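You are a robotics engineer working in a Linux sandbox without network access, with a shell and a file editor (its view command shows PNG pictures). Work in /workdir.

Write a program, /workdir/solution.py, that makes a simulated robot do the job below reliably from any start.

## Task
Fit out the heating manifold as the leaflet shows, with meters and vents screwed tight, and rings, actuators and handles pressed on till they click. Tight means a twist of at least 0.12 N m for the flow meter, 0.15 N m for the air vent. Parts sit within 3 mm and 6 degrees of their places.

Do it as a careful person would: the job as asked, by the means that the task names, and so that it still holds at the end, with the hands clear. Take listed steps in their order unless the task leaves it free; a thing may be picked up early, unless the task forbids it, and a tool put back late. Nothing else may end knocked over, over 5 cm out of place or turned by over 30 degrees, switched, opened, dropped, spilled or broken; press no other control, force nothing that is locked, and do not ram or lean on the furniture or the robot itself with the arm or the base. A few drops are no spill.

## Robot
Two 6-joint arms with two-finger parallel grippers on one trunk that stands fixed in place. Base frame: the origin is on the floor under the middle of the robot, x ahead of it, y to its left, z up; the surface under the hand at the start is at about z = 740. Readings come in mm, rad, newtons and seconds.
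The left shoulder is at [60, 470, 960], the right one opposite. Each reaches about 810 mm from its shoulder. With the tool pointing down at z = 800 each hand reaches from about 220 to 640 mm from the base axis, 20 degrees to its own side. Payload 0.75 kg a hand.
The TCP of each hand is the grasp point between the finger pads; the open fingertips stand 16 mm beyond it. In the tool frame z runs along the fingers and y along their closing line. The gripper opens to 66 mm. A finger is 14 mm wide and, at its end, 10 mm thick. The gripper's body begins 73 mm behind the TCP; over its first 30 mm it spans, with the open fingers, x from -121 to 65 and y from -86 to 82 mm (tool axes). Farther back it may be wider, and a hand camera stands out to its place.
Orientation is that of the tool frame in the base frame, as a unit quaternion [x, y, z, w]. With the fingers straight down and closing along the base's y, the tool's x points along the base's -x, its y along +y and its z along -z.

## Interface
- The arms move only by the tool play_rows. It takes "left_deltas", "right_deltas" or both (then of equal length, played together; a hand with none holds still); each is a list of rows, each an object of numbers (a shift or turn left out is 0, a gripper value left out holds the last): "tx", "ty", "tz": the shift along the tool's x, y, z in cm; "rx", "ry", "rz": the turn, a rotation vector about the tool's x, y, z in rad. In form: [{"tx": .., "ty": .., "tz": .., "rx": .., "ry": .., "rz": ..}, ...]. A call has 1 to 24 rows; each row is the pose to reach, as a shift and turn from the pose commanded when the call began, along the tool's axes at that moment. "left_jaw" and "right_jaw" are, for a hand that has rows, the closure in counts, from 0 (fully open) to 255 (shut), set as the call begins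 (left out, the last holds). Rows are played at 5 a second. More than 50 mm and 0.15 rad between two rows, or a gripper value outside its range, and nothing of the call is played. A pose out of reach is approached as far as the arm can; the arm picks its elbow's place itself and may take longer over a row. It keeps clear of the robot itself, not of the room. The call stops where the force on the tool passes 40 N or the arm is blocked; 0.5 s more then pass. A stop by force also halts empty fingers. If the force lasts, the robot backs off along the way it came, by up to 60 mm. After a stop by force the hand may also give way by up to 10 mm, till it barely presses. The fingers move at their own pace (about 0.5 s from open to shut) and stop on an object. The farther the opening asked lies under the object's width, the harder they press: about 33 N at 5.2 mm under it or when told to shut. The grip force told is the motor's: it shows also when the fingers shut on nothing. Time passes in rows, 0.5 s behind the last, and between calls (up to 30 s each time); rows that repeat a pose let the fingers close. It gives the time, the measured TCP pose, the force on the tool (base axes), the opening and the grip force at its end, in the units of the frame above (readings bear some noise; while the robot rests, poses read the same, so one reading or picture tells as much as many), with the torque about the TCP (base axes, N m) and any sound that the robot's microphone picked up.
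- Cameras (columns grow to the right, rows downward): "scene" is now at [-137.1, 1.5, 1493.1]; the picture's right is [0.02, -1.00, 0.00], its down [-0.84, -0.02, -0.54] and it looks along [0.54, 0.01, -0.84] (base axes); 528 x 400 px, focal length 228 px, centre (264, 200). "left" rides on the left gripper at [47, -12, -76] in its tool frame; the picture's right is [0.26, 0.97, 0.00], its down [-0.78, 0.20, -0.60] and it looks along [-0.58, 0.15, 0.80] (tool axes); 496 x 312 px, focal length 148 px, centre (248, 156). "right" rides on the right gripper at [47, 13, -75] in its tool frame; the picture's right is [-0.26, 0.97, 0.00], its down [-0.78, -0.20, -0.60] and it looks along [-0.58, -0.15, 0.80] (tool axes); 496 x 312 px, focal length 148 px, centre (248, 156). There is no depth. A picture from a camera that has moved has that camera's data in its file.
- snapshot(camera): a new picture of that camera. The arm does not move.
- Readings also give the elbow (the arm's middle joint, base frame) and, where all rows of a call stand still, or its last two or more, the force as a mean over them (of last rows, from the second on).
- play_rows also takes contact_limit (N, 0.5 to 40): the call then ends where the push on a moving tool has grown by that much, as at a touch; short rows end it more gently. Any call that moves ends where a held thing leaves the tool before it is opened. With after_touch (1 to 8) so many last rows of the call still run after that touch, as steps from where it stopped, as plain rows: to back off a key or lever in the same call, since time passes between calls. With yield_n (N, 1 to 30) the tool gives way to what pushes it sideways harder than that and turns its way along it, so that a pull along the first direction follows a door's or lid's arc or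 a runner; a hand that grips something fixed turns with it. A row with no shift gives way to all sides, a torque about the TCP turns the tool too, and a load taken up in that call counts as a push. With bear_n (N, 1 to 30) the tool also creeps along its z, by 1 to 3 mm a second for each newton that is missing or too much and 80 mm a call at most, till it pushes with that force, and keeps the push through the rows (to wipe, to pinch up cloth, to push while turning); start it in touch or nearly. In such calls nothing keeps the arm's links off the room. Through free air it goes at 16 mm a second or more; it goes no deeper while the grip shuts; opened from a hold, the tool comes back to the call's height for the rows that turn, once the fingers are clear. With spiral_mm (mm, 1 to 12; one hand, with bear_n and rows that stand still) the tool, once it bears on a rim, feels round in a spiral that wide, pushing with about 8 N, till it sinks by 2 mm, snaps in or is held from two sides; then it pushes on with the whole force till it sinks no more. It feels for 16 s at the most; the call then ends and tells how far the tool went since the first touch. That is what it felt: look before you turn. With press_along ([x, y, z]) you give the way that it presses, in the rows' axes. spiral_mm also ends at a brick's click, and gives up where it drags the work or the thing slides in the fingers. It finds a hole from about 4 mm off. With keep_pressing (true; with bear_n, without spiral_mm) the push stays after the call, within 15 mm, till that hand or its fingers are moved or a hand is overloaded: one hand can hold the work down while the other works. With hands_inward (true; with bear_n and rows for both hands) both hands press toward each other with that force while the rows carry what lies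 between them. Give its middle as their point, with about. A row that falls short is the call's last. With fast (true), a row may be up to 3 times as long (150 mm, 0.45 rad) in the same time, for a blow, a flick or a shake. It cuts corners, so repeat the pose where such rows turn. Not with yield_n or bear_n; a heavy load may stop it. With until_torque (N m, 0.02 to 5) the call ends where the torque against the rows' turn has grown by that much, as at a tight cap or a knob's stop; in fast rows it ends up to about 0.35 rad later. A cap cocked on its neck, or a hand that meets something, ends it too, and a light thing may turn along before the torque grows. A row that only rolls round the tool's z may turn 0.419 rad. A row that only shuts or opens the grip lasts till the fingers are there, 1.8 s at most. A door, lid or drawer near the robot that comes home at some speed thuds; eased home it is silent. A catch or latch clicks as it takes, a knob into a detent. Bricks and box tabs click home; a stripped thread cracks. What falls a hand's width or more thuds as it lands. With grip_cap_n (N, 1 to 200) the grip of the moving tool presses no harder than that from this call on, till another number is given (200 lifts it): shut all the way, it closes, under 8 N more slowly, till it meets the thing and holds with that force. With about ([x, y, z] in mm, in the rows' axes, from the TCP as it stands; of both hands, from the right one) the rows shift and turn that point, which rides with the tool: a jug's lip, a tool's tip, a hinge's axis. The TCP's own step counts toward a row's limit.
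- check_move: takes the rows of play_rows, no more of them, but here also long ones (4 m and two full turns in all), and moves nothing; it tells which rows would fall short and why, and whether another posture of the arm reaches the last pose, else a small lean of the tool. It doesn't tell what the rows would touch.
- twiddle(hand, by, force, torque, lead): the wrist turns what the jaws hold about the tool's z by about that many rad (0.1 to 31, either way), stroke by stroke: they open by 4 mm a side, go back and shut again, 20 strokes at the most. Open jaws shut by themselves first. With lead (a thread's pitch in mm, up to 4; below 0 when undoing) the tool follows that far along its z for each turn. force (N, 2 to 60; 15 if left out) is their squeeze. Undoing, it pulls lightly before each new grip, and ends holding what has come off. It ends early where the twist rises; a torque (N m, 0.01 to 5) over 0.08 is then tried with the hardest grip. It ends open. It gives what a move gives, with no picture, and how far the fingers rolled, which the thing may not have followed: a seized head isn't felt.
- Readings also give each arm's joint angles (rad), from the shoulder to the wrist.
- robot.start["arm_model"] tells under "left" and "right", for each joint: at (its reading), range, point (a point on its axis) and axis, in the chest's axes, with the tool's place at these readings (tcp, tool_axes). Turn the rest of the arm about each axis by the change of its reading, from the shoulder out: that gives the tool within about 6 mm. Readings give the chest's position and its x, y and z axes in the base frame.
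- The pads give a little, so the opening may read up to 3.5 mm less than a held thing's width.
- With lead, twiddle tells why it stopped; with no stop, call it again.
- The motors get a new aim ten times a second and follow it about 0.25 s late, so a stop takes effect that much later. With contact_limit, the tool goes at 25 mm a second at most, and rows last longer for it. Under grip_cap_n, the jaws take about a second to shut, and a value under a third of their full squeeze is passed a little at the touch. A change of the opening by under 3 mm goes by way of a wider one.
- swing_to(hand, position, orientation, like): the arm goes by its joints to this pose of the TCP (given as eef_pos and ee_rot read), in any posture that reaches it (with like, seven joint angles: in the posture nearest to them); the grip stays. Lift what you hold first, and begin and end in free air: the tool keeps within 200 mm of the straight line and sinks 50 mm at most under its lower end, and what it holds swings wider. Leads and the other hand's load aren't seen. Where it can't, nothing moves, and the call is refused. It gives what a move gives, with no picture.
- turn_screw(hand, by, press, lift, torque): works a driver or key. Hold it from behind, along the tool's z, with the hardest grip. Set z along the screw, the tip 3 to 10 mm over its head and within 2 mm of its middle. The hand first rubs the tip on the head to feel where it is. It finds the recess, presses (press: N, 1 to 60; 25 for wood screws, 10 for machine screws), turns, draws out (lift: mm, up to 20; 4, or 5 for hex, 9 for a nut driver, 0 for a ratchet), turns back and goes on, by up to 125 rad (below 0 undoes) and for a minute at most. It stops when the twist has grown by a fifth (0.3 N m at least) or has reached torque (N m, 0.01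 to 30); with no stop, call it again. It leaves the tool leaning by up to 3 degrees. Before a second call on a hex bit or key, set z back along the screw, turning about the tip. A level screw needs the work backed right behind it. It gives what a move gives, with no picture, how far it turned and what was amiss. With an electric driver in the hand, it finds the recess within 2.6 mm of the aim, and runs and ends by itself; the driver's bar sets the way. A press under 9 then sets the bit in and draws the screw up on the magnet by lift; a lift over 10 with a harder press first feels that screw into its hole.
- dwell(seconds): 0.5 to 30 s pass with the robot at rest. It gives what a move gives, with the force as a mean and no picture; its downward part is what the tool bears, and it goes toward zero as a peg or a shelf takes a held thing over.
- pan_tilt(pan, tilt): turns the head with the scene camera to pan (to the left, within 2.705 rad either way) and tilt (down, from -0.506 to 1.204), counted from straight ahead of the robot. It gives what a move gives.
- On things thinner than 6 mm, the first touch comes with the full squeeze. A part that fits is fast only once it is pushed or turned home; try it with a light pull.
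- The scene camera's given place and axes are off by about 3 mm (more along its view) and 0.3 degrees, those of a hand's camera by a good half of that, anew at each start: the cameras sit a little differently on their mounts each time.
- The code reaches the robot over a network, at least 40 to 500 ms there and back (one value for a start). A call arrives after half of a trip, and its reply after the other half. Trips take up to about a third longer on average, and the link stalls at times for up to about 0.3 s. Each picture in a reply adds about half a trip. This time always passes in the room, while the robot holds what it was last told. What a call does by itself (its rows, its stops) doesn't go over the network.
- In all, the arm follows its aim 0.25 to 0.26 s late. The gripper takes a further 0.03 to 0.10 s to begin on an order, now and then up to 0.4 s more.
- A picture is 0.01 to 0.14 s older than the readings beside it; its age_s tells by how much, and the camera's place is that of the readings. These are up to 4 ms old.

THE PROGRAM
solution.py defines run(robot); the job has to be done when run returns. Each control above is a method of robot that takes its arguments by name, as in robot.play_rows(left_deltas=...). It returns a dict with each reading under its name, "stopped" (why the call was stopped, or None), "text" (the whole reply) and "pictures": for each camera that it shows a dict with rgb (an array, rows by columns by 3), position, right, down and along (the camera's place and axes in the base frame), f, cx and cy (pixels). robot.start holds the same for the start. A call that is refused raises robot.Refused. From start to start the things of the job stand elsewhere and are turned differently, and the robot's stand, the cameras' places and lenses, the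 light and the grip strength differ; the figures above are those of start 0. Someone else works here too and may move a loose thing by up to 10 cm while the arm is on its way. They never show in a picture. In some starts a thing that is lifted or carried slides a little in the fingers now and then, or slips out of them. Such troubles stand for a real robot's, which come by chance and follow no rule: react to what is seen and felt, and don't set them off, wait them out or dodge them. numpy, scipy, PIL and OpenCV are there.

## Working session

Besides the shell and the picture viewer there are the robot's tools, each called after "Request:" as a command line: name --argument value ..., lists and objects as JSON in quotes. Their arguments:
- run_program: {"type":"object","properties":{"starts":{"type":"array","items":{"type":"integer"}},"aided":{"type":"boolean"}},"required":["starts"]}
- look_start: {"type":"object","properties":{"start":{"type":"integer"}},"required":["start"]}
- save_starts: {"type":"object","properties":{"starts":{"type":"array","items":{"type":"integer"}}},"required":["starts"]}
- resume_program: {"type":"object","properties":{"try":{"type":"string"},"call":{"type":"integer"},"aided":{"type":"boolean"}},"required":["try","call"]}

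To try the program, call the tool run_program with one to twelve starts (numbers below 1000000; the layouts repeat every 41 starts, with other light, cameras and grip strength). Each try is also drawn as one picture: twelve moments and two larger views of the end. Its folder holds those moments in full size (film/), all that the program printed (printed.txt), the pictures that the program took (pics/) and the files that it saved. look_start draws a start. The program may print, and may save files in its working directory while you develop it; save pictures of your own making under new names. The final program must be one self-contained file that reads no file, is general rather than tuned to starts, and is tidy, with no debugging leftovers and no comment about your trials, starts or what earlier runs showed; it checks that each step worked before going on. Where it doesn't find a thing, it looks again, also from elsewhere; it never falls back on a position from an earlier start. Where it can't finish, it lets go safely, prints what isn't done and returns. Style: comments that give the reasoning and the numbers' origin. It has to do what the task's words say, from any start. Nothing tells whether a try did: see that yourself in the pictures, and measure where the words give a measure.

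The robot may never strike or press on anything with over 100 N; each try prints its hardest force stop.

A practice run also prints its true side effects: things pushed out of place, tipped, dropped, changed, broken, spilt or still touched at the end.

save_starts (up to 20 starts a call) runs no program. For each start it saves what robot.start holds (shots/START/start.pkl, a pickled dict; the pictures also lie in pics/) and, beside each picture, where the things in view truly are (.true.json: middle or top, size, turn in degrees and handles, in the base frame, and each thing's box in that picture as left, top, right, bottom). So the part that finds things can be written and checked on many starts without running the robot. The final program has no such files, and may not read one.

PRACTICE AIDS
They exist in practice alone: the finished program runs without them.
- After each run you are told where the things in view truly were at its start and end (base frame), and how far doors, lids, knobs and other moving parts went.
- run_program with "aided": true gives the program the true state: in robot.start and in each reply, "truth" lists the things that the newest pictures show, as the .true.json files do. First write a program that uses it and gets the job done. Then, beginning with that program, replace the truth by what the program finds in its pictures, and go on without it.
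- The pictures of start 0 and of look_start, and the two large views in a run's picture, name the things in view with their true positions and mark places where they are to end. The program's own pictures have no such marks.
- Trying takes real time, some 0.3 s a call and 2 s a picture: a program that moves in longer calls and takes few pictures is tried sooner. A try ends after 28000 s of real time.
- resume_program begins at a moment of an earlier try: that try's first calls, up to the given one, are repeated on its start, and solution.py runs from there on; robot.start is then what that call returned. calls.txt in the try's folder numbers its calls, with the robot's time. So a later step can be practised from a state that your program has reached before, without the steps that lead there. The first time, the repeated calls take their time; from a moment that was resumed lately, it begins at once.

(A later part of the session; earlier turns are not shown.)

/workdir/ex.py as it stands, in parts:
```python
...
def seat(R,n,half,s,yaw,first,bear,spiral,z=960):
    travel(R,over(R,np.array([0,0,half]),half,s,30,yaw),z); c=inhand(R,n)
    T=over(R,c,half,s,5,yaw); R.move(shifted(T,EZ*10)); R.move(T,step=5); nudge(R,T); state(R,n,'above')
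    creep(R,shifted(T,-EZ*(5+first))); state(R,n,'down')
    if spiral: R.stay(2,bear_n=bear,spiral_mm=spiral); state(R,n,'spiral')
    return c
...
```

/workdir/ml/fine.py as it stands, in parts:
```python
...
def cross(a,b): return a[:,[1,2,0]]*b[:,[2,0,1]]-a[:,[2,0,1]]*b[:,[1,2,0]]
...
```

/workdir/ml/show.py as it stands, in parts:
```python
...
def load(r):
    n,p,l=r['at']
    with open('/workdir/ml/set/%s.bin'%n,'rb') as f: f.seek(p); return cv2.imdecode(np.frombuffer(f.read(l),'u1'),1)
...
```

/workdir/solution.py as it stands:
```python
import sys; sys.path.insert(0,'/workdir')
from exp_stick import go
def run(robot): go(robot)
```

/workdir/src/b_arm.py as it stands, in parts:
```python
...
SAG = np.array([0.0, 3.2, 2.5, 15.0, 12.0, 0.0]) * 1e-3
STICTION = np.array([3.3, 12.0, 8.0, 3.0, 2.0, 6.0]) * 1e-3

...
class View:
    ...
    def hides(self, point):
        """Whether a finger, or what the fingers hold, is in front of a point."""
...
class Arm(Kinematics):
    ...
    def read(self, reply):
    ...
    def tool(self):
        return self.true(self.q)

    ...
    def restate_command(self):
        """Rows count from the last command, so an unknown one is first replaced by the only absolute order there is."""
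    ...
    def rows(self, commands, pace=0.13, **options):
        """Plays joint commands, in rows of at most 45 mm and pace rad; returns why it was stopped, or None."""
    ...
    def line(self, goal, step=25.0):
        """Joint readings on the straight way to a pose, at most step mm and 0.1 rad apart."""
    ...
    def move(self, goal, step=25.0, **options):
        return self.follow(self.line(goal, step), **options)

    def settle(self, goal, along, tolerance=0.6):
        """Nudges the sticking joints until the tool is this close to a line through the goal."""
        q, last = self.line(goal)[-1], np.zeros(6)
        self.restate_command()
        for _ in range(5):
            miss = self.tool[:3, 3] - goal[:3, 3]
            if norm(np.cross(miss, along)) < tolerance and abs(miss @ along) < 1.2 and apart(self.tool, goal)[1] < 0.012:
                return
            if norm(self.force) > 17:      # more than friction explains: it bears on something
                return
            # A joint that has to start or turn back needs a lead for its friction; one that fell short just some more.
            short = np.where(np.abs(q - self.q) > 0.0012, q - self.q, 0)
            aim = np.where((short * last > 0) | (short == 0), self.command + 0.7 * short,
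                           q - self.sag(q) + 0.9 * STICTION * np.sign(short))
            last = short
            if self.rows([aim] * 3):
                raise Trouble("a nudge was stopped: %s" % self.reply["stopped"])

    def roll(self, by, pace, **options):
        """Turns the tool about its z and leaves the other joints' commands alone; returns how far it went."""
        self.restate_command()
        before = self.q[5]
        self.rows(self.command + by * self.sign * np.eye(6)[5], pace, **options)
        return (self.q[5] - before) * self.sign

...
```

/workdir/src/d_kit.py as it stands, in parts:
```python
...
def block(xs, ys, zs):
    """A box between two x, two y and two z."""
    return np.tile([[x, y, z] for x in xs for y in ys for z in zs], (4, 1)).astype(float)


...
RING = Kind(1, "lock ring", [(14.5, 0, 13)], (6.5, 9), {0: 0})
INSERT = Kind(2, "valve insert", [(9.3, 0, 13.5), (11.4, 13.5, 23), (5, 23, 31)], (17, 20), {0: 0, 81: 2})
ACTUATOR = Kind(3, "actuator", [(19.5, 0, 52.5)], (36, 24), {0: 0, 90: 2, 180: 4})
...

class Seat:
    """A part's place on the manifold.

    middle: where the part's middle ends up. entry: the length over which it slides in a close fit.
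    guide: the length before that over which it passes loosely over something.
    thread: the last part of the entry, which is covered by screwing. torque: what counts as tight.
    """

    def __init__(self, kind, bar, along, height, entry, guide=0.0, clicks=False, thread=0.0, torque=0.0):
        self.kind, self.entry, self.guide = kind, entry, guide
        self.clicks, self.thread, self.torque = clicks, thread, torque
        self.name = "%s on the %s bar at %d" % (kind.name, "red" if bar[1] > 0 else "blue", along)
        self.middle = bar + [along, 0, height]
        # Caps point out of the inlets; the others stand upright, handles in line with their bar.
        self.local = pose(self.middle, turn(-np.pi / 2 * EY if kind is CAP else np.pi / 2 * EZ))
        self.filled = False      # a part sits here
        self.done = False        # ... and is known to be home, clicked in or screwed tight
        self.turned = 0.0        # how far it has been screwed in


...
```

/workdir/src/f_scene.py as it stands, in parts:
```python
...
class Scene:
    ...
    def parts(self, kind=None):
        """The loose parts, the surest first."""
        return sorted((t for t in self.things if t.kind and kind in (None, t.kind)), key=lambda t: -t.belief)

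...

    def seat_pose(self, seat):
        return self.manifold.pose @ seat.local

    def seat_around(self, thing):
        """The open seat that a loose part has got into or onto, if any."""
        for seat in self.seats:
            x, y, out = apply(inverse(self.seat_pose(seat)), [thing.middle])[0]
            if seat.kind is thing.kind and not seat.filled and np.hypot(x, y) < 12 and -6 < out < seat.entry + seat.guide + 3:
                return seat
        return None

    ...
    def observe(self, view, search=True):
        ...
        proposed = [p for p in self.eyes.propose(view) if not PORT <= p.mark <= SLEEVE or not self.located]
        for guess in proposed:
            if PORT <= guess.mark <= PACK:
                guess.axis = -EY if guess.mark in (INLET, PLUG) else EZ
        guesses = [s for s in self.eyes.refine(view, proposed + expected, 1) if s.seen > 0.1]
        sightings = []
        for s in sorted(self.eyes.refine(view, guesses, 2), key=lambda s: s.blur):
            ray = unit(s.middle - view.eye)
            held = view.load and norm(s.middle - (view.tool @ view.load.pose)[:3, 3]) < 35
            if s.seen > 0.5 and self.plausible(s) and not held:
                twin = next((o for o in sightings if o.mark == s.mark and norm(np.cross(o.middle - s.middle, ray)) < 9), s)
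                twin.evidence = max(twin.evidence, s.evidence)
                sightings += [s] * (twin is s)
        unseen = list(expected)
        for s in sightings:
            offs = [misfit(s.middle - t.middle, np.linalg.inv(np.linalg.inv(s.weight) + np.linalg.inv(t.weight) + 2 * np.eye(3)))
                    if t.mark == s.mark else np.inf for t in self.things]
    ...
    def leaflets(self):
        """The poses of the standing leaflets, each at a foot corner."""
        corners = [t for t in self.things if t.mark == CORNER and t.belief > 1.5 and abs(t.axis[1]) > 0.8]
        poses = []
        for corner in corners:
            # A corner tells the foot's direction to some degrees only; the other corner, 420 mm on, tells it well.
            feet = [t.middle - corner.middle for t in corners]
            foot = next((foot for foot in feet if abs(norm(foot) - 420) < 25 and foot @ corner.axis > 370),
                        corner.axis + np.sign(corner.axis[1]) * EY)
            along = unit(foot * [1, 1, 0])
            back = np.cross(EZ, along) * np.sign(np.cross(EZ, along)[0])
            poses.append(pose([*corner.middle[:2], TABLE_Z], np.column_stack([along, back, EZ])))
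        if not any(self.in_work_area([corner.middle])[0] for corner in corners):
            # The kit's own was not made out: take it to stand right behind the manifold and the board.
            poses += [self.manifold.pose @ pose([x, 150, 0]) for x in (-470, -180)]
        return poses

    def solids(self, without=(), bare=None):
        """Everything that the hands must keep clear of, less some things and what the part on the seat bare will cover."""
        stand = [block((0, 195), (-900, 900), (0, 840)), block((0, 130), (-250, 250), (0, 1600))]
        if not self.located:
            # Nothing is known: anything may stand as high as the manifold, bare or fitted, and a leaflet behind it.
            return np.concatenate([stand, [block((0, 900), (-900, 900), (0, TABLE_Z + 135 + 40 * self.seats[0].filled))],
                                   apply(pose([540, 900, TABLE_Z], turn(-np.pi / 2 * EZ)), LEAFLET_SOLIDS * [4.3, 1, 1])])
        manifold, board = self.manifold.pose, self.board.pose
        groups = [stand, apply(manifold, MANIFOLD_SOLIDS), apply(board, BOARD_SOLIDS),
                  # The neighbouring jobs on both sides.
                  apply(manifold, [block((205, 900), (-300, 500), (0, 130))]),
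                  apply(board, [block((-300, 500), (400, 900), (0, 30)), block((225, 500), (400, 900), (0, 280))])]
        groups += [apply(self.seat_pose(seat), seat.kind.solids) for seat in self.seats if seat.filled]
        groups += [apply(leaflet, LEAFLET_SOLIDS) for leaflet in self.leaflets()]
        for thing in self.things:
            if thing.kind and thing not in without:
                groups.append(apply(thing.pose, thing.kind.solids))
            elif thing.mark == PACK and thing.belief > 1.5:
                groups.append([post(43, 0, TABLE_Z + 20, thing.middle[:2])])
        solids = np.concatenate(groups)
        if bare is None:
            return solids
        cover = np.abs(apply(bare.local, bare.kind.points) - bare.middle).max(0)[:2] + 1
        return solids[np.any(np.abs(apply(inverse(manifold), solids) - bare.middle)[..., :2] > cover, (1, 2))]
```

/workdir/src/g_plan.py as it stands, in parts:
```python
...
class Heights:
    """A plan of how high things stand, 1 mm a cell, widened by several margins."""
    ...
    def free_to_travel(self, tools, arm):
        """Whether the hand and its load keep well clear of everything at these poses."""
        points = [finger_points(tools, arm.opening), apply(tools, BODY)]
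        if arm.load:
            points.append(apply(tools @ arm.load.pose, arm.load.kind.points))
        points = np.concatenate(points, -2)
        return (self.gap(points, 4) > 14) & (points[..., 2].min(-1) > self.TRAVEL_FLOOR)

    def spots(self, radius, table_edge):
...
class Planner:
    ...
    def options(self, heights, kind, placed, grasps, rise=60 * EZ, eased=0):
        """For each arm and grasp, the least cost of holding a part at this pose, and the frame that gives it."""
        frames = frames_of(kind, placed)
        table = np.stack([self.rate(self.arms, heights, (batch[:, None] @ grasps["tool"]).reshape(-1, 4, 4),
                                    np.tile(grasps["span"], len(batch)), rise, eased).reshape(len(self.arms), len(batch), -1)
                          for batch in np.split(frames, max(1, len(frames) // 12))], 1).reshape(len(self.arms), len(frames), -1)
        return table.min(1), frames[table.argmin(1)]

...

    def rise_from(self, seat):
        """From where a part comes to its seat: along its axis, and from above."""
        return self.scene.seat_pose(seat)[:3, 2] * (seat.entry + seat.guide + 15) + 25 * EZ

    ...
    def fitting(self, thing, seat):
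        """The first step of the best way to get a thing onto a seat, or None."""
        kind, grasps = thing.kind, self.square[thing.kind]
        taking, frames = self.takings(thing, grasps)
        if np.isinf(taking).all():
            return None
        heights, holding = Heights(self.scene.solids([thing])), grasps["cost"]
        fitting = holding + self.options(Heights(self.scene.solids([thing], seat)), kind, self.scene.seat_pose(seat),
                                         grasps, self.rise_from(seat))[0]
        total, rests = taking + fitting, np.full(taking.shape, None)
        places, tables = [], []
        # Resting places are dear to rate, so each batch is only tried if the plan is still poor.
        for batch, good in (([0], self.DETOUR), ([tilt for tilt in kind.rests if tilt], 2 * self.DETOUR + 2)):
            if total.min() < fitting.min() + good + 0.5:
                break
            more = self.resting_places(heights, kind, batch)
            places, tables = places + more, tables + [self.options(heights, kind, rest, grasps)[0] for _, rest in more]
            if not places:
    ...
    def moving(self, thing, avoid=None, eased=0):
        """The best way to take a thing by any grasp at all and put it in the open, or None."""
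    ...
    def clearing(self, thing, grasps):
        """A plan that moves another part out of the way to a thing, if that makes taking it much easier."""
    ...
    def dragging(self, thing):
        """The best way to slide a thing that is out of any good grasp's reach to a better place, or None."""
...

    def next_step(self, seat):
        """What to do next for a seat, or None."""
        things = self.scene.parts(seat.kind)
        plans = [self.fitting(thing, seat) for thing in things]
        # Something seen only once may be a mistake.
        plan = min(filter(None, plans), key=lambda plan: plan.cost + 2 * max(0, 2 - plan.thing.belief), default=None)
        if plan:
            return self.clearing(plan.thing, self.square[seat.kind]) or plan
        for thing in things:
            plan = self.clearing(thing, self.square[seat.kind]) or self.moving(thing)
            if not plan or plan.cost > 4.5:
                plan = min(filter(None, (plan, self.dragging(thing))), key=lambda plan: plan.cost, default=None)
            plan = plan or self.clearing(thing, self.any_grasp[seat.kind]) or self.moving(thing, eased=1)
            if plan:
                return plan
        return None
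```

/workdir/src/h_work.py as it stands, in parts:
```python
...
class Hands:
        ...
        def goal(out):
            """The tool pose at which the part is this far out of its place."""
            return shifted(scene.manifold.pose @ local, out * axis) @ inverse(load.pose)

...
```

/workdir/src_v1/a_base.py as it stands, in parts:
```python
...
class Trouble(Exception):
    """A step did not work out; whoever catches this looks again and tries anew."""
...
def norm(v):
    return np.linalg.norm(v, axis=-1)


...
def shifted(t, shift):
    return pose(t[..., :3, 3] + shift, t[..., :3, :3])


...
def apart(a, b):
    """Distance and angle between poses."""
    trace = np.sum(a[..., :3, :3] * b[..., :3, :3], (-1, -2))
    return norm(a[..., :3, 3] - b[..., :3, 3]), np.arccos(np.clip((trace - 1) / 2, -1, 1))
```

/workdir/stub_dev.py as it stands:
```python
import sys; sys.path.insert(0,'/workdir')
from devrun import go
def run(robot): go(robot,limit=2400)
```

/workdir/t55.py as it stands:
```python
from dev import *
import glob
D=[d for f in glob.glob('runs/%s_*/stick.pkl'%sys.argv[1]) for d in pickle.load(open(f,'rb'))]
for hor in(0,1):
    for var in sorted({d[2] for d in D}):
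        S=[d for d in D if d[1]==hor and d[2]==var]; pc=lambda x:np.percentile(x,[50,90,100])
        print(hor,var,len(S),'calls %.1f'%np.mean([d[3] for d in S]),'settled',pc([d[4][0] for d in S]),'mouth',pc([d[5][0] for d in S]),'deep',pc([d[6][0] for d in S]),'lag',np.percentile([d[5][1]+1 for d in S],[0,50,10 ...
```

Request:
run_program --starts '[126,130,131]'

```text
start 126: the program ran to its end; ended at 846 s after 357 calls; force stops 0; side effects: none; picture: runs/030_start126/film.png
truly, at the start (base frame, mm): valve insert middle [275.0, 134.0, 754.0], turned -168.0 degrees; valve insert middle [304.0, 223.0, 755.0], turned 29.0 degrees; valve insert middle [301.0, 49.0, 755.0], turned -157.0 degrees; dial thermometer middle [448.0, 187.0, 771.0], turned -75.0 degrees; inlet cap middle [585.0, 335.0, 750.0], turned 75.0 degrees; dial thermometer middle [641.0, 184.0, 757.0], turned -145.0 degrees; inlet cap middle [566.0, -56.0, 750.0], turned -54.0 degrees; flow meter middle [411.0, 336.0, 776.0], turned 178.0 degrees; lock ring middle [326.0, 343.0, 746.0], turned 163.0 degrees; valve actuator middle [471.0, 339.0, 766.0], turned -138.0 degrees; flow meter middle [581.0, 16.0, 790.0], turned 98.0 degrees; lock ring middle [361.0, 183.0, 760.0], turned 151.0 degrees; valve actuator middle [377.0, 88.0, 780.0], turned -32.0 degrees; flow meter middle [303.0, -24.0, 776.0], turned -47.0 degrees; lock ring middle [448.0, -10.0, 760.0], turned -148.0 degrees; valve actuator middle [633.0, 273.0, 766.0], turned -71.0 degrees
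truly, at the end (base frame, mm): valve insert middle [275.0, 134.0, 754.0], turned -168.0 degrees; valve insert middle [304.0, 223.0, 755.0], turned 29.0 degrees; valve insert middle [301.0, 49.0, 755.0], turned -157.0 degrees; dial thermometer middle [448.0, 187.0, 771.0], turned -75.0 degrees; inlet cap middle [585.0, 335.0, 750.0], turned 75.0 degrees; dial thermometer middle [641.0, 184.0, 757.0], turned -145.0 degrees; inlet cap middle [566.0, -56.0, 750.0], turned -54.0 degrees; flow meter middle [411.0, 336.0, 776.0], turned 178.0 degrees; lock ring middle [326.0, 343.0, 746.0], turned 163.0 degrees; valve actuator middle [471.0, 339.0, 766.0], turned -138.0 degrees; flow meter middle [581.0, 16.0, 790.0], turned 98.0 degrees; lock ring middle [361.0, 183.0, 760.0], turned 151.0 degrees; valve actuator middle [377.0, 88.0, 780.0], turned -32.0 degrees; flow meter middle [303.0, -24.0, 776.0], turned -47.0 degrees; lock ring middle [448.0, -10.0, 760.0], turned -148.0 degrees; valve actuator middle [633.0, 273.0, 766.0], turned -71.0 degrees

start 130: the program ran to its end; ended at 721 s after 300 calls; force stops 0; side effects: none; picture: runs/030_start130/film.png
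truly, at the start (base frame, mm): valve insert middle [418.0, 92.0, 769.0], turned -52.0 degrees; valve insert middle [595.0, 114.0, 755.0], turned -178.0 degrees; valve insert middle [532.0, 12.0, 769.0], turned -42.0 degrees; dial thermometer middle [603.0, 239.0, 757.0], turned 6.0 degrees; inlet cap middle [573.0, 178.0, 750.0], turned 4.0 degrees; dial thermometer middle [473.0, 181.0, 771.0], turned -130.0 degrees; inlet cap middle [358.0, -112.0, 750.0], turned 105.0 degrees; flow meter middle [264.0, 279.0, 776.0], turned 140.0 degrees; lock ring middle [320.0, 329.0, 746.0], turned -178.0 degrees; valve actuator middle [413.0, 316.0, 766.0], turned 65.0 degrees; flow meter middle [243.0, 123.0, 776.0], turned -105.0 degrees; lock ring middle [300.0, 83.0, 760.0], turned -3.0 degrees; valve actuator middle [489.0, 255.0, 780.0], turned -9.0 degrees; flow meter middle [441.0, 60.0, 764.0], turned -121.0 degrees; lock ring middle [358.0, 68.0, 760.0], turned -163.0 degrees; valve actuator middle [516.0, 104.0, 780.0], turned -50.0 degrees
truly, at the end (base frame, mm): valve insert middle [418.0, 92.0, 769.0], turned -52.0 degrees; valve insert middle [595.0, 114.0, 755.0], turned -178.0 degrees; valve insert middle [532.0, 12.0, 769.0], turned -42.0 degrees; dial thermometer middle [603.0, 239.0, 757.0], turned 6.0 degrees; inlet cap middle [573.0, 178.0, 750.0], turned 4.0 degrees; dial thermometer middle [473.0, 181.0, 771.0], turned -130.0 degrees; inlet cap middle [358.0, -112.0, 750.0], turned 105.0 degrees; flow meter middle [264.0, 279.0, 776.0], turned 140.0 degrees; lock ring middle [320.0, 329.0, 746.0], turned -178.0 degrees; valve actuator middle [413.0, 316.0, 766.0], turned 65.0 degrees; flow meter middle [243.0, 123.0, 776.0], turned -105.0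 degrees; lock ring middle [300.0, 83.0, 760.0], turned -3.0 degrees; valve actuator middle [489.0, 255.0, 780.0], turned -9.0 degrees; flow meter middle [441.0, 60.0, 764.0], turned -121.0 degrees; lock ring middle [358.0, 68.0, 760.0], turned -163.0 degrees; valve actuator middle [516.0, 104.0, 780.0], turned -50.0 degrees

start 131: the program ran to its end; ended at 698 s after 325 calls; force stops 0; side effects: none; picture: runs/030_start131/film.png
truly, at the start (base frame, mm): valve insert middle [545.0, 64.0, 769.0], turned 71.0 degrees; valve insert middle [431.0, 83.0, 769.0], turned 88.0 degrees; valve insert middle [495.0, 75.0, 769.0], turned 52.0 degrees; dial thermometer middle [418.0, 306.0, 757.0], turned 90.0 degrees; inlet cap middle [366.0, -100.0, 750.0], turned 161.0 degrees; dial thermometer middle [389.0, 136.0, 771.0], turned 117.0 degrees; inlet cap middle [494.0, -10.0, 764.0], turned 50.0 degrees; flow meter middle [364.0, 311.0, 776.0], turned 178.0 degrees; lock ring middle [490.0, 274.0, 755.0], turned -86.0 degrees; valve actuator middle [629.0, 322.0, 760.0], turned -180.0 degrees; flow meter middle [431.0, -2.0, 790.0], turned -28.0 degrees; lock ring middle [409.0, 207.0, 760.0], turned 83.0 degrees; valve actuator middle [664.0, 160.0, 766.0], turned 167.0 degrees; flow meter middle [351.0, -7.0, 776.0], turned 108.0 degrees; lock ring middle [599.0, 222.0, 760.0], turned 166.0 degrees; valve actuator middle [547.0, -132.0, 760.0], turned 7.0 degrees
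truly, at the end (base frame, mm): valve insert middle [545.0, 64.0, 769.0], turned 71.0 degrees; valve insert middle [431.0, 83.0, 769.0], turned 88.0 degrees; valve insert middle [495.0, 75.0, 769.0], turned 52.0 degrees; dial thermometer middle [418.0, 306.0, 757.0], turned 90.0 degrees; inlet cap middle [366.0, -100.0, 750.0], turned 161.0 degrees; dial thermometer middle [389.0, 136.0, 771.0], turned 117.0 degrees; inlet cap middle [494.0, -10.0, 764.0], turned 50.0 degrees; flow meter middle [364.0, 311.0, 776.0], turned 178.0 degrees; lock ring middle [490.0, 274.0, 755.0], turned -86.0 degrees; valve actuator middle [629.0, 322.0, 760.0], turned -180.0 degrees; flow meter middle [431.0, -2.0, 790.0], turned -28.0 degrees; lock ring middle [409.0, 207.0, 760.0], turned 83.0 degrees; valve actuator middle [664.0, 160.0, 766.0], turned 167.0 degrees; flow meter middle [351.0, -7.0, 776.0], turned 108.0 degrees; lock ring middle [599.0, 222.0, 760.0], turned 166.0 degrees; valve actuator middle [547.0, -132.0, 760.0], turned 7.0 degrees
```

```bash
cd /workdir; python t55.py 030; cat ml/f2.log
```

```text
0 E 18 calls 3.4 settled [0.37 0.49 0.75] mouth [0.72 1.01 1.46] deep [0.75 1.29 1.47] lag [-1.66  0.32  2.85] [-3.79  0.45  2.55]
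0 F 18 calls 4.0 settled [0.86 1.71 2.13] mouth [0.86 1.32 1.83] deep [1.08 1.59 2.01] lag [-3.52  0.42  1.83] [-1.14  0.66  4.41]
0 G 18 calls 5.0 settled [0.38 0.76 1.36] mouth [0.72 1.18 1.94] deep [0.83 1.69 1.83] lag [-4.1   0.81  2.71] [-2.45 -0.19  2.96]
1 E 18 calls 6.4 settled [0.47 2.04 2.58] mouth [1.1  2.92 3.94] deep [1.03 1.97 2.28] lag [-0.59  0.33  1.6 ] [-0.48  0.2   1.24]
1 F 18 calls 4.0 settled [0.88 2.14 2.95] mouth [1.08 2.6  3.37] deep [0.95 1.54 1.88] lag [-1.3  -0.09  1.45] [-1.27 -0.09  0.77]
1 G 18 calls 4.8 settled [0.31 0.77 1.34] mouth [2.18 3.67 4.19] deep [1.16 1.71 2.01] lag [-0.86  0.42  2.21] [-1.03  0.38  1.68]
25088 pictures
446026 weights
```

```bash
cd /workdir; cat > t56.py <<'E'
from dev import *
import glob
D=[d for f in glob.glob('runs/030_*/stick.pkl') for d in pickle.load(open(f,'rb'))]
for d in [d for d in D if d[1]==1 and d[5][0]>3][:3]+[d for d in D if d[1]==0 and abs(d[5][1]+1)>2.6][:2]:
    print(d[:4],np.round(d[7],1),d[5])
    for t in d[8][-4:]: print('   ',' | '.join('%5.1f %5.1f %5.1f %5.1f'%tuple(1e3*x[j] for x in t) for j in range(5)))
T=np.array([t for d in D for t in d[8]])*1e3
for j in range(6):
    s=np.sign(T[:,0,j]); 
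    for nm,m in(('same big',(s*T[:,1,j]>2)&(np.abs(T[:,0,j])>6)),('rev big',(s*T[:,1,j]<-2)&(np.abs(T[:,0,j])>6)),('same small',(s*T[:,1,j]>2)&(np.abs(T[:,0,j])<6)&(np.abs(T[:,0,j])>.7)),('rev small',(s*T[:,1,j]<-2)&(np.abs(T[:,0,j])<6)&(np.abs(T[:,0,j])>.7))):
        if m.sum()>3: print(j,nm,m.sum(),'err',np.percentile((s*T[:,2,j])[m],[5,25,50,75,95]),'slack after',np.percentile((s*T[:,3,j])[m],[5,25,50,75,95]))
E
python t56.py
```

```text
('left', 1, 'F', 4) [3.2 1.7 0.9 1.5] (np.float64(3.367907433386268), np.float64(-0.4060565049986522))
     -0.1   2.7   0.9   1.9 |  13.2  18.8   3.0  15.8 | -21.2 -14.7  -8.9  -5.7 |   1.3   3.6   2.1   1.5 |  10.1   5.1   8.9  -3.9
      0.7   1.9   0.1   3.5 |   3.6  15.8  -3.6  19.4 |  -3.3  -5.7   3.4  -9.1 |  -3.0   1.5  -0.1  -0.9 |  -3.3  -3.9  -4.3   0.4
      3.2   3.5  -0.9   4.5 |  17.3  19.4  -1.4  20.7 | -28.6  -9.1  13.7 -22.8 |  -1.6  -0.9  -0.4  -0.6 |  16.1   0.4 -12.3  12.8
     10.5   4.5   1.2   3.3 |  46.2  20.7   1.6  19.1 | -97.2 -22.8  -0.5 -16.5 |  -4.3  -0.6  -0.4  -0.6 |  51.5  12.8  -2.9   9.9
('left', 1, 'G', 9) [4.7 2.2 3.2 3.5 4.7 1.8 0.5 1.8] (np.float64(3.1544713157699604), np.float64(-1.5225458547512858))
     -0.6  -4.2   0.4  -4.0 |   1.0 -10.1  -2.3  11.3 |  -3.9   1.6   4.7 -10.2 |   4.4   5.4   6.6  -1.2 |   6.3   4.8   0.5   4.2
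     -0.4  -4.0  -0.3  -3.3 |   2.3  11.3  -1.5  12.8 |  -4.7 -10.2   0.8 -11.0 |  -6.6  -1.2  -2.6   1.3 |  -0.5   4.2   1.3   3.5
      3.0  -3.3   0.3   3.3 |  13.0  12.8  -4.7  17.4 | -21.9 -11.0   0.6 -11.6 |   1.1   1.3   1.5  -0.1 |   8.6   3.5  -2.0   5.5
      9.3   3.3  -0.8   4.4 |  49.5  17.4  -1.1  18.5 | -84.0 -11.6   1.5 -13.1 |  -6.2  -0.1   1.6  -2.6 |  41.2   5.5   0.5   5.0
('left', 1, 'G', 9) [2.6 0.9 1.5 1.3 1.6 1.9 1.7 1.7] (np.float64(4.192583934218196), np.float64(1.2089754549592264))
     -0.4   3.3   0.7   2.9 |  -8.1  12.3   1.7 -10.6 |  10.8  -2.9   1.7   3.8 |   1.7  -1.3   5.0  -4.1 | -12.2  -5.2  -3.4  -1.8
     -0.1   2.9  -0.0   3.1 |   1.2 -10.6  -1.5  10.5 |  -6.8   3.8   6.4 -11.9 |  -5.2  -4.1   3.3  -7.4 |   5.6  -1.8  -6.4   6.9
      2.6   3.1  -0.9   4.5 |  13.7  10.5 -11.8  22.1 | -28.8 -11.9   7.8 -19.7 |  -4.0  -7.4  -5.8  -1.5 |  16.3   6.9   0.6   6.4
     10.1   4.5   0.2   4.4 |  60.2  22.1  -3.6  25.7 | -97.4 -19.7  12.2 -29.2 |   3.0  -1.5   2.6  -1.6 |  39.4   6.4  -6.0  12.3
('left', 0, 'G', 9) [1.5 1.4 0.9 1.  1.5 1.2 0.7 1.5] (np.float64(0.6332591891496785), np.float64(1.7050196670161313))
      1.2  -4.2  -0.3   3.9 |  -1.0  14.1  -0.8  -8.2 |   2.9 -10.1   6.3  -0.8 |  -1.7   4.0  -1.2   0.2 |  -0.1   4.6   0.2   4.4
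      0.3   3.9  -0.0   3.6 |   1.4  -8.2  -1.9  10.9 |  -3.5  -0.8  -1.4  -4.1 |   0.8   0.2   0.4   0.6 |  -3.6   4.4   3.7  -4.2
      0.0   3.6   1.2   2.4 |   3.3  10.9  -3.2  14.1 |   7.4  -4.1  -0.7   6.2 |  -1.4   0.6  -7.0   6.0 | -10.9  -4.2  -1.4  -2.7
     -1.2   2.4   0.9  -4.5 |   8.7  14.1   0.8  13.3 |  21.4   6.2   5.4   0.8 |   3.1   6.0   4.1   1.9 | -24.3  -2.7  -3.3   0.6
('left', 0, 'E', 5) [1.2 3.  1.9 0.9 0.2] (np.float64(0.44637146464322947), np.float64(1.845371794403377))
     -0.5   3.1   1.0   2.6 |  -2.1  10.6   0.6  -9.6 |   2.3  -1.3   9.8  -4.3 |   4.9   0.4  -1.6   2.6 |   8.5  -4.8  -9.6  10.1
     -1.0   2.6   0.7  -4.3 |   1.1  -9.6  -1.0  10.0 |  -0.0  -4.3  -0.3  -4.0 |  -1.4   2.6  -3.4   2.4 |  -1.3  10.1  -0.3  -0.2
     -0.7  -4.3  -0.7  -2.9 |   2.5  10.0  -2.1  12.1 |   8.1  -4.0  -4.4   9.9 |   0.9   2.4   3.9  -1.6 |  -8.6  -0.2   2.3  -2.7
      0.7  -2.9   0.4   3.2 |   7.2  12.1  -1.7  13.8 |  25.3   9.9  -4.0  13.9 | -11.3  -1.6   6.4  -8.0 | -27.1  -2.7   3.4  -6.1
0 same big 79 err [-2.31 -1.02 -0.08  0.69  2.35] slack after [3.39 4.56 5.65 6.78 8.12]
0 rev big 12 err [-4.69 -4.23 -2.63 -2.09  0.85] slack after [2.75 5.69 6.23 7.83 8.29]
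0 same small 232 err [-1.91 -0.78 -0.05  0.94  2.6 ] slack after [3.17 4.37 5.28 6.14 7.49]
0 rev small 129 err [-2.59 -1.41 -0.81 -0.21  1.62] slack after [1.98 3.81 4.41 5.01 6.19]
1 same big 212 err [-4.77 -2.28  0.08  2.16  6.03] slack after [ 8.3  10.79 13.59 16.21 19.76]
1 rev big 62 err [-9.13 -5.78 -3.6  -1.67  1.62] slack after [ 7.4  10.65 12.58 14.71 18.05]
1 same small 223 err [-3.21 -1.41  0.06  1.76  4.69] slack after [ 7.86  9.8  12.02 13.67 16.13]
1 rev small 151 err [-4.58 -2.92 -1.58 -0.69  1.33] slack after [ 7.68  9.67 10.55 11.88 13.53]
2 same big 276 err [-7.51 -2.85  0.65  4.56 10.61] slack after [ 0.35  4.51  7.42 10.68 16.96]
2 rev big 76 err [-11.25  -6.76  -2.04   1.94   6.57] slack after [-1.08  3.56  7.53 12.27 16.76]
2 same small 140 err [-3.2  -0.65  1.55  4.32 10.34] slack after [-0.8   3.4   5.86  8.66 11.65]
2 rev small 87 err [-4.38 -1.41  0.84  3.45  7.38] slack after [-1.89  2.04  4.65  6.91  9.88]
3 same big 42 err [-6.06 -1.39  0.71  4.97  6.78] slack after [-3.24  0.91  3.53  6.02 10.41]
3 rev big 6 err [-6.67 -3.43 -1.8  -0.88  1.37] slack after [-0.37  1.89  2.81  4.46  7.71]
3 same small 217 err [-3.4  -0.78  1.27  3.68  6.68] slack after [-2.06  0.47  2.6   5.1   7.42]
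3 rev small 49 err [-2.71 -1.78  0.48  2.77  4.69] slack after [-3.73 -1.78  0.51  2.79  3.73]
4 same big 225 err [-5.89 -1.66  1.52  4.86  9.1 ] slack after [-3.91  0.27  3.27  6.53 10.69]
4 rev big 60 err [-9.64 -2.51  0.16  4.16  6.97] slack after [-6.49 -3.65  0.37  3.03 10.13]
4 same small 129 err [-3.19 -0.31  2.39  5.19  9.98] slack after [-4.8  -0.44  2.46  4.82  7.84]
4 rev small 58 err [-5.94 -2.93 -0.14  2.31  5.01] slack after [-4.53 -1.8   0.65  3.45  6.45]
5 same big 112 err [-4.55 -1.61  0.72  3.27  6.09] slack after [ 0.56  2.57  5.28  7.78 12.38]
5 rev big 27 err [-7.11 -4.68 -2.74 -0.35  2.51] slack after [ 0.49  3.35  5.74  7.68 10.11]
5 same small 200 err [-2.52 -0.82  0.97  3.55  6.98] slack after [-1.3   2.09  4.56  6.66  9.51]
5 rev small 125 err [-4.09 -1.82 -0.79  0.71  3.97] slack after [-0.97  2.29  3.79  4.82  7.09]
```

```bash
cd /workdir; cp stub_dev.py solution.py; cp -r src src_v27; python - <<'E'
import re
def sub(f,a,b,n=1):
    s=open(f).read(); assert s.count(a)==n,(f,a,s.count(a)); open(f,'w').write(s.replace(a,b))
def between(f,a,b,new):
    s=open(f).read(); i=s.index(a); j=s.index(b,i); open(f,'w').write(s[:i]+new+s[j:])
B,D,F,G,H,I=('src/%s.py'%n for n in('b_arm','d_kit','f_scene','g_plan','h_work','i_job'))
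sub(B,"STICTION = np.array([3.3, 12.0, 8.0, 3.0, 2.0, 6.0]) * 1e-3","STICTION = np.array([4.0, 12.0, 7.5, 2.5, 1.5, 5.5]) * 1e-3")
between(B,"    def settle(self","    def roll(",'''    def edge(self, goal, step=25.0):
        """A short move. A joint that already leans the right way keeps its lead, so the errors of SAG drop out."""
        self.restate_command()
        path = self.line(goal, step)
        short, slack = path[-1] - self.q, self.command + self.sag(self.q) - self.q
        lead = np.sign(short) * np.clip(np.sign(short) * slack, 0.9 * STICTION, 1.5 * STICTION + 0.005)
        commands = np.where(np.abs(short) > 7e-4, path - self.sag(path) + lead, self.command)
        return self.rows(np.vstack([commands, commands[-1], commands[-1]]))

    def settle(self, goal, along, tolerance=0.6, leeway=1.4):
        """Nudges the tool till it is within a tolerance of a line through the goal, and within a leeway along it.

        The joints stick and slip by a millimetre or two, so that may take several goes.
        """
        for nudge in range(8):
            miss, eased = self.tool[:3, 3] - goal[:3, 3], max(1, nudge / 4)
            level = abs(miss @ along) < leeway * eased
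            if level and norm(np.cross(miss, along)) < tolerance * eased and apart(self.tool, goal)[1] < 0.014 * eased:
                return
            if norm(self.force) > 17:      # more than friction explains: it bears on something
                return
            if self.edge(shifted(goal, level * (miss @ along) * along)):
                raise Trouble("a nudge was stopped: %s" % self.reply["stopped"])

''')
sub(D,"{0: 0, 81: 2})","{0: 0, 81: 2, 147: 6})")
# scene
sub(F,"held = view.load and norm(s.middle - (view.tool @ view.load.pose)[:3, 3]) < 35","held = view.load and (norm(s.middle - (view.tool @ view.load.pose)[:3, 3]) < 35 or view.hides(s.middle))")
between(F,"        corners = [t for t in self.things if t.mark == CORNER","            foot = next(",'''        corners = [t for t in self.things if t.mark == CORNER and t.belief > 0.8]
        sure, poses = [t for t in corners if t.belief > 1.5 and abs(t.axis[1]) > 0.8], []
        for corner in sure:
            # A corner tells the foot's direction to some degrees only; the other corner, 420 mm on, tells it well.
            feet = [t.middle - corner.middle for t in corners]
''')
sub(F,"[0] for corner in corners):","[0] for corner in sure):")
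sub(F,'''    def seat_pose(self, seat):''','''    def missing(self, kind):
        """How many more parts of a kind are needed than are known to lie about."""
        return sum(seat.kind is kind and not seat.filled for seat in self.seats) - sum(t.belief > 1.2 for t in self.parts(kind))

    def seat_pose(self, seat):''')
# planner
sub(G,'''        points = np.concatenate(points, -2)
''','''        points = np.concatenate(points, -2)
        points[..., 0] = np.maximum(points[..., 0], TRUNK_FRONT + 20)      # the robot keeps clear of its trunk by itself
''')
sub(F,"block((0, 130), (-250, 250), (0, 1600))]","block((0, TRUNK_FRONT), (-250, 250), (0, 1600))]")
sub(D,'''

class Seat:''','''
TRUNK_FRONT = 130.0


class Seat:''')
between(G,"        fitting = holding + self.options(","        total, rests =","        fitting = self.fittings(seat, [thing])\n")
sub(G,'''    def rise_from(self''','''    def fittings(self, seat, gone):
        """For each arm and square grasp, the cost of fitting a part held so, if some things were gone."""
        grasps = self.square[seat.kind]
        return grasps["cost"] + self.options(Heights(self.scene.solids(gone, seat)), seat.kind, self.scene.seat_pose(seat),
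                                             grasps, self.rise_from(seat))[0]

    def rise_from(self''')
between(G,"    def next_step(self","            plan = self.clearing(thing, self.square[seat.kind]) or self.moving",'''    def blockers(self, seat):
        """The loose parts that have got onto a seat, or else those that hem it in."""
        near = [t for t in self.scene.parts() if norm(t.middle - self.scene.seat_pose(seat)[:3, 3]) < 150]
        now = self.fittings(seat, []).min() if near else 0
        return ([t for t in near if self.scene.seat_around(t) is seat]
                or [t for t in near if now > self.EASY and self.fittings(seat, [t]).min() + 2 < now])

    def freeing(self, thing, avoid=None):
        """The best way to get a thing that can't be fitted from where it lies into the open, or None."""
        plan = self.clearing(thing, self.square[thing.kind]) or self.moving(thing, avoid)
        if (not plan or plan.cost > 4.5) and thing.middle[2] < TABLE_Z + 60:
            plan = min(filter(None, (plan, self.dragging(thing))), key=lambda plan: plan.cost, default=None)
        return plan or self.clearing(thing, self.any_grasp[thing.kind]) or self.moving(thing, avoid, eased=1)

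    def next_step(self, seat):
        """What to do next for a seat, or None."""
        blockers = self.blockers(seat)
        for thing in blockers:
            plan = self.freeing(thing, thing.middle)
            if plan:
                return plan
        if any(self.scene.seat_around(thing) is seat for thing in blockers):
            return None
        things = self.scene.parts(seat.kind)
        plans = [self.fitting(thing, seat) for thing in things]
        # Something seen only once may be a mistake.
        plan = min(filter(None, plans), key=lambda plan: plan.cost + 2 * max(0, 2 - plan.thing.belief), default=None)
        if plan:
            return self.clearing(plan.thing, self.square[seat.kind]) or plan
        return next(filter(None, map(self.freeing, things)), None)
CUT''')
s=open(G).read(); open(G,'w').write(s[:s.index('CUT')])
E
tail -n 22 src/g_plan.py | head -8; cat ml/f2.log
```

```text
        """The best way to get a thing that can't be fitted from where it lies into the open, or None."""
        plan = self.clearing(thing, self.square[thing.kind]) or self.moving(thing, avoid)
        if (not plan or plan.cost > 4.5) and thing.middle[2] < TABLE_Z + 60:
            plan = min(filter(None, (plan, self.dragging(thing))), key=lambda plan: plan.cost, default=None)
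        return plan or self.clearing(thing, self.any_grasp[thing.kind]) or self.moving(thing, avoid, eased=1)

    def next_step(self, seat):
        """What to do next for a seat, or None."""
25088 pictures
446026 weights
1000 131 fn 0.027 fp 0.062 |R 0.65 1.4% 2.4 1.1 |S 0.68 1.5% 2.7 1.7 |H 0.57 1.2% 2.4 1.1 |HR 0.77 1.6% 2.8 1.1 |M 0.66 1.8%  VAL |R 0.78 1.8% 3.0 1.3 |S 0.82 1.8% 3.2 1.9 |H 0.73 1.7% 3.3 1.4 |HR 0.92 1.5% 3.5 1.2 |M 0.70 2.5%
```

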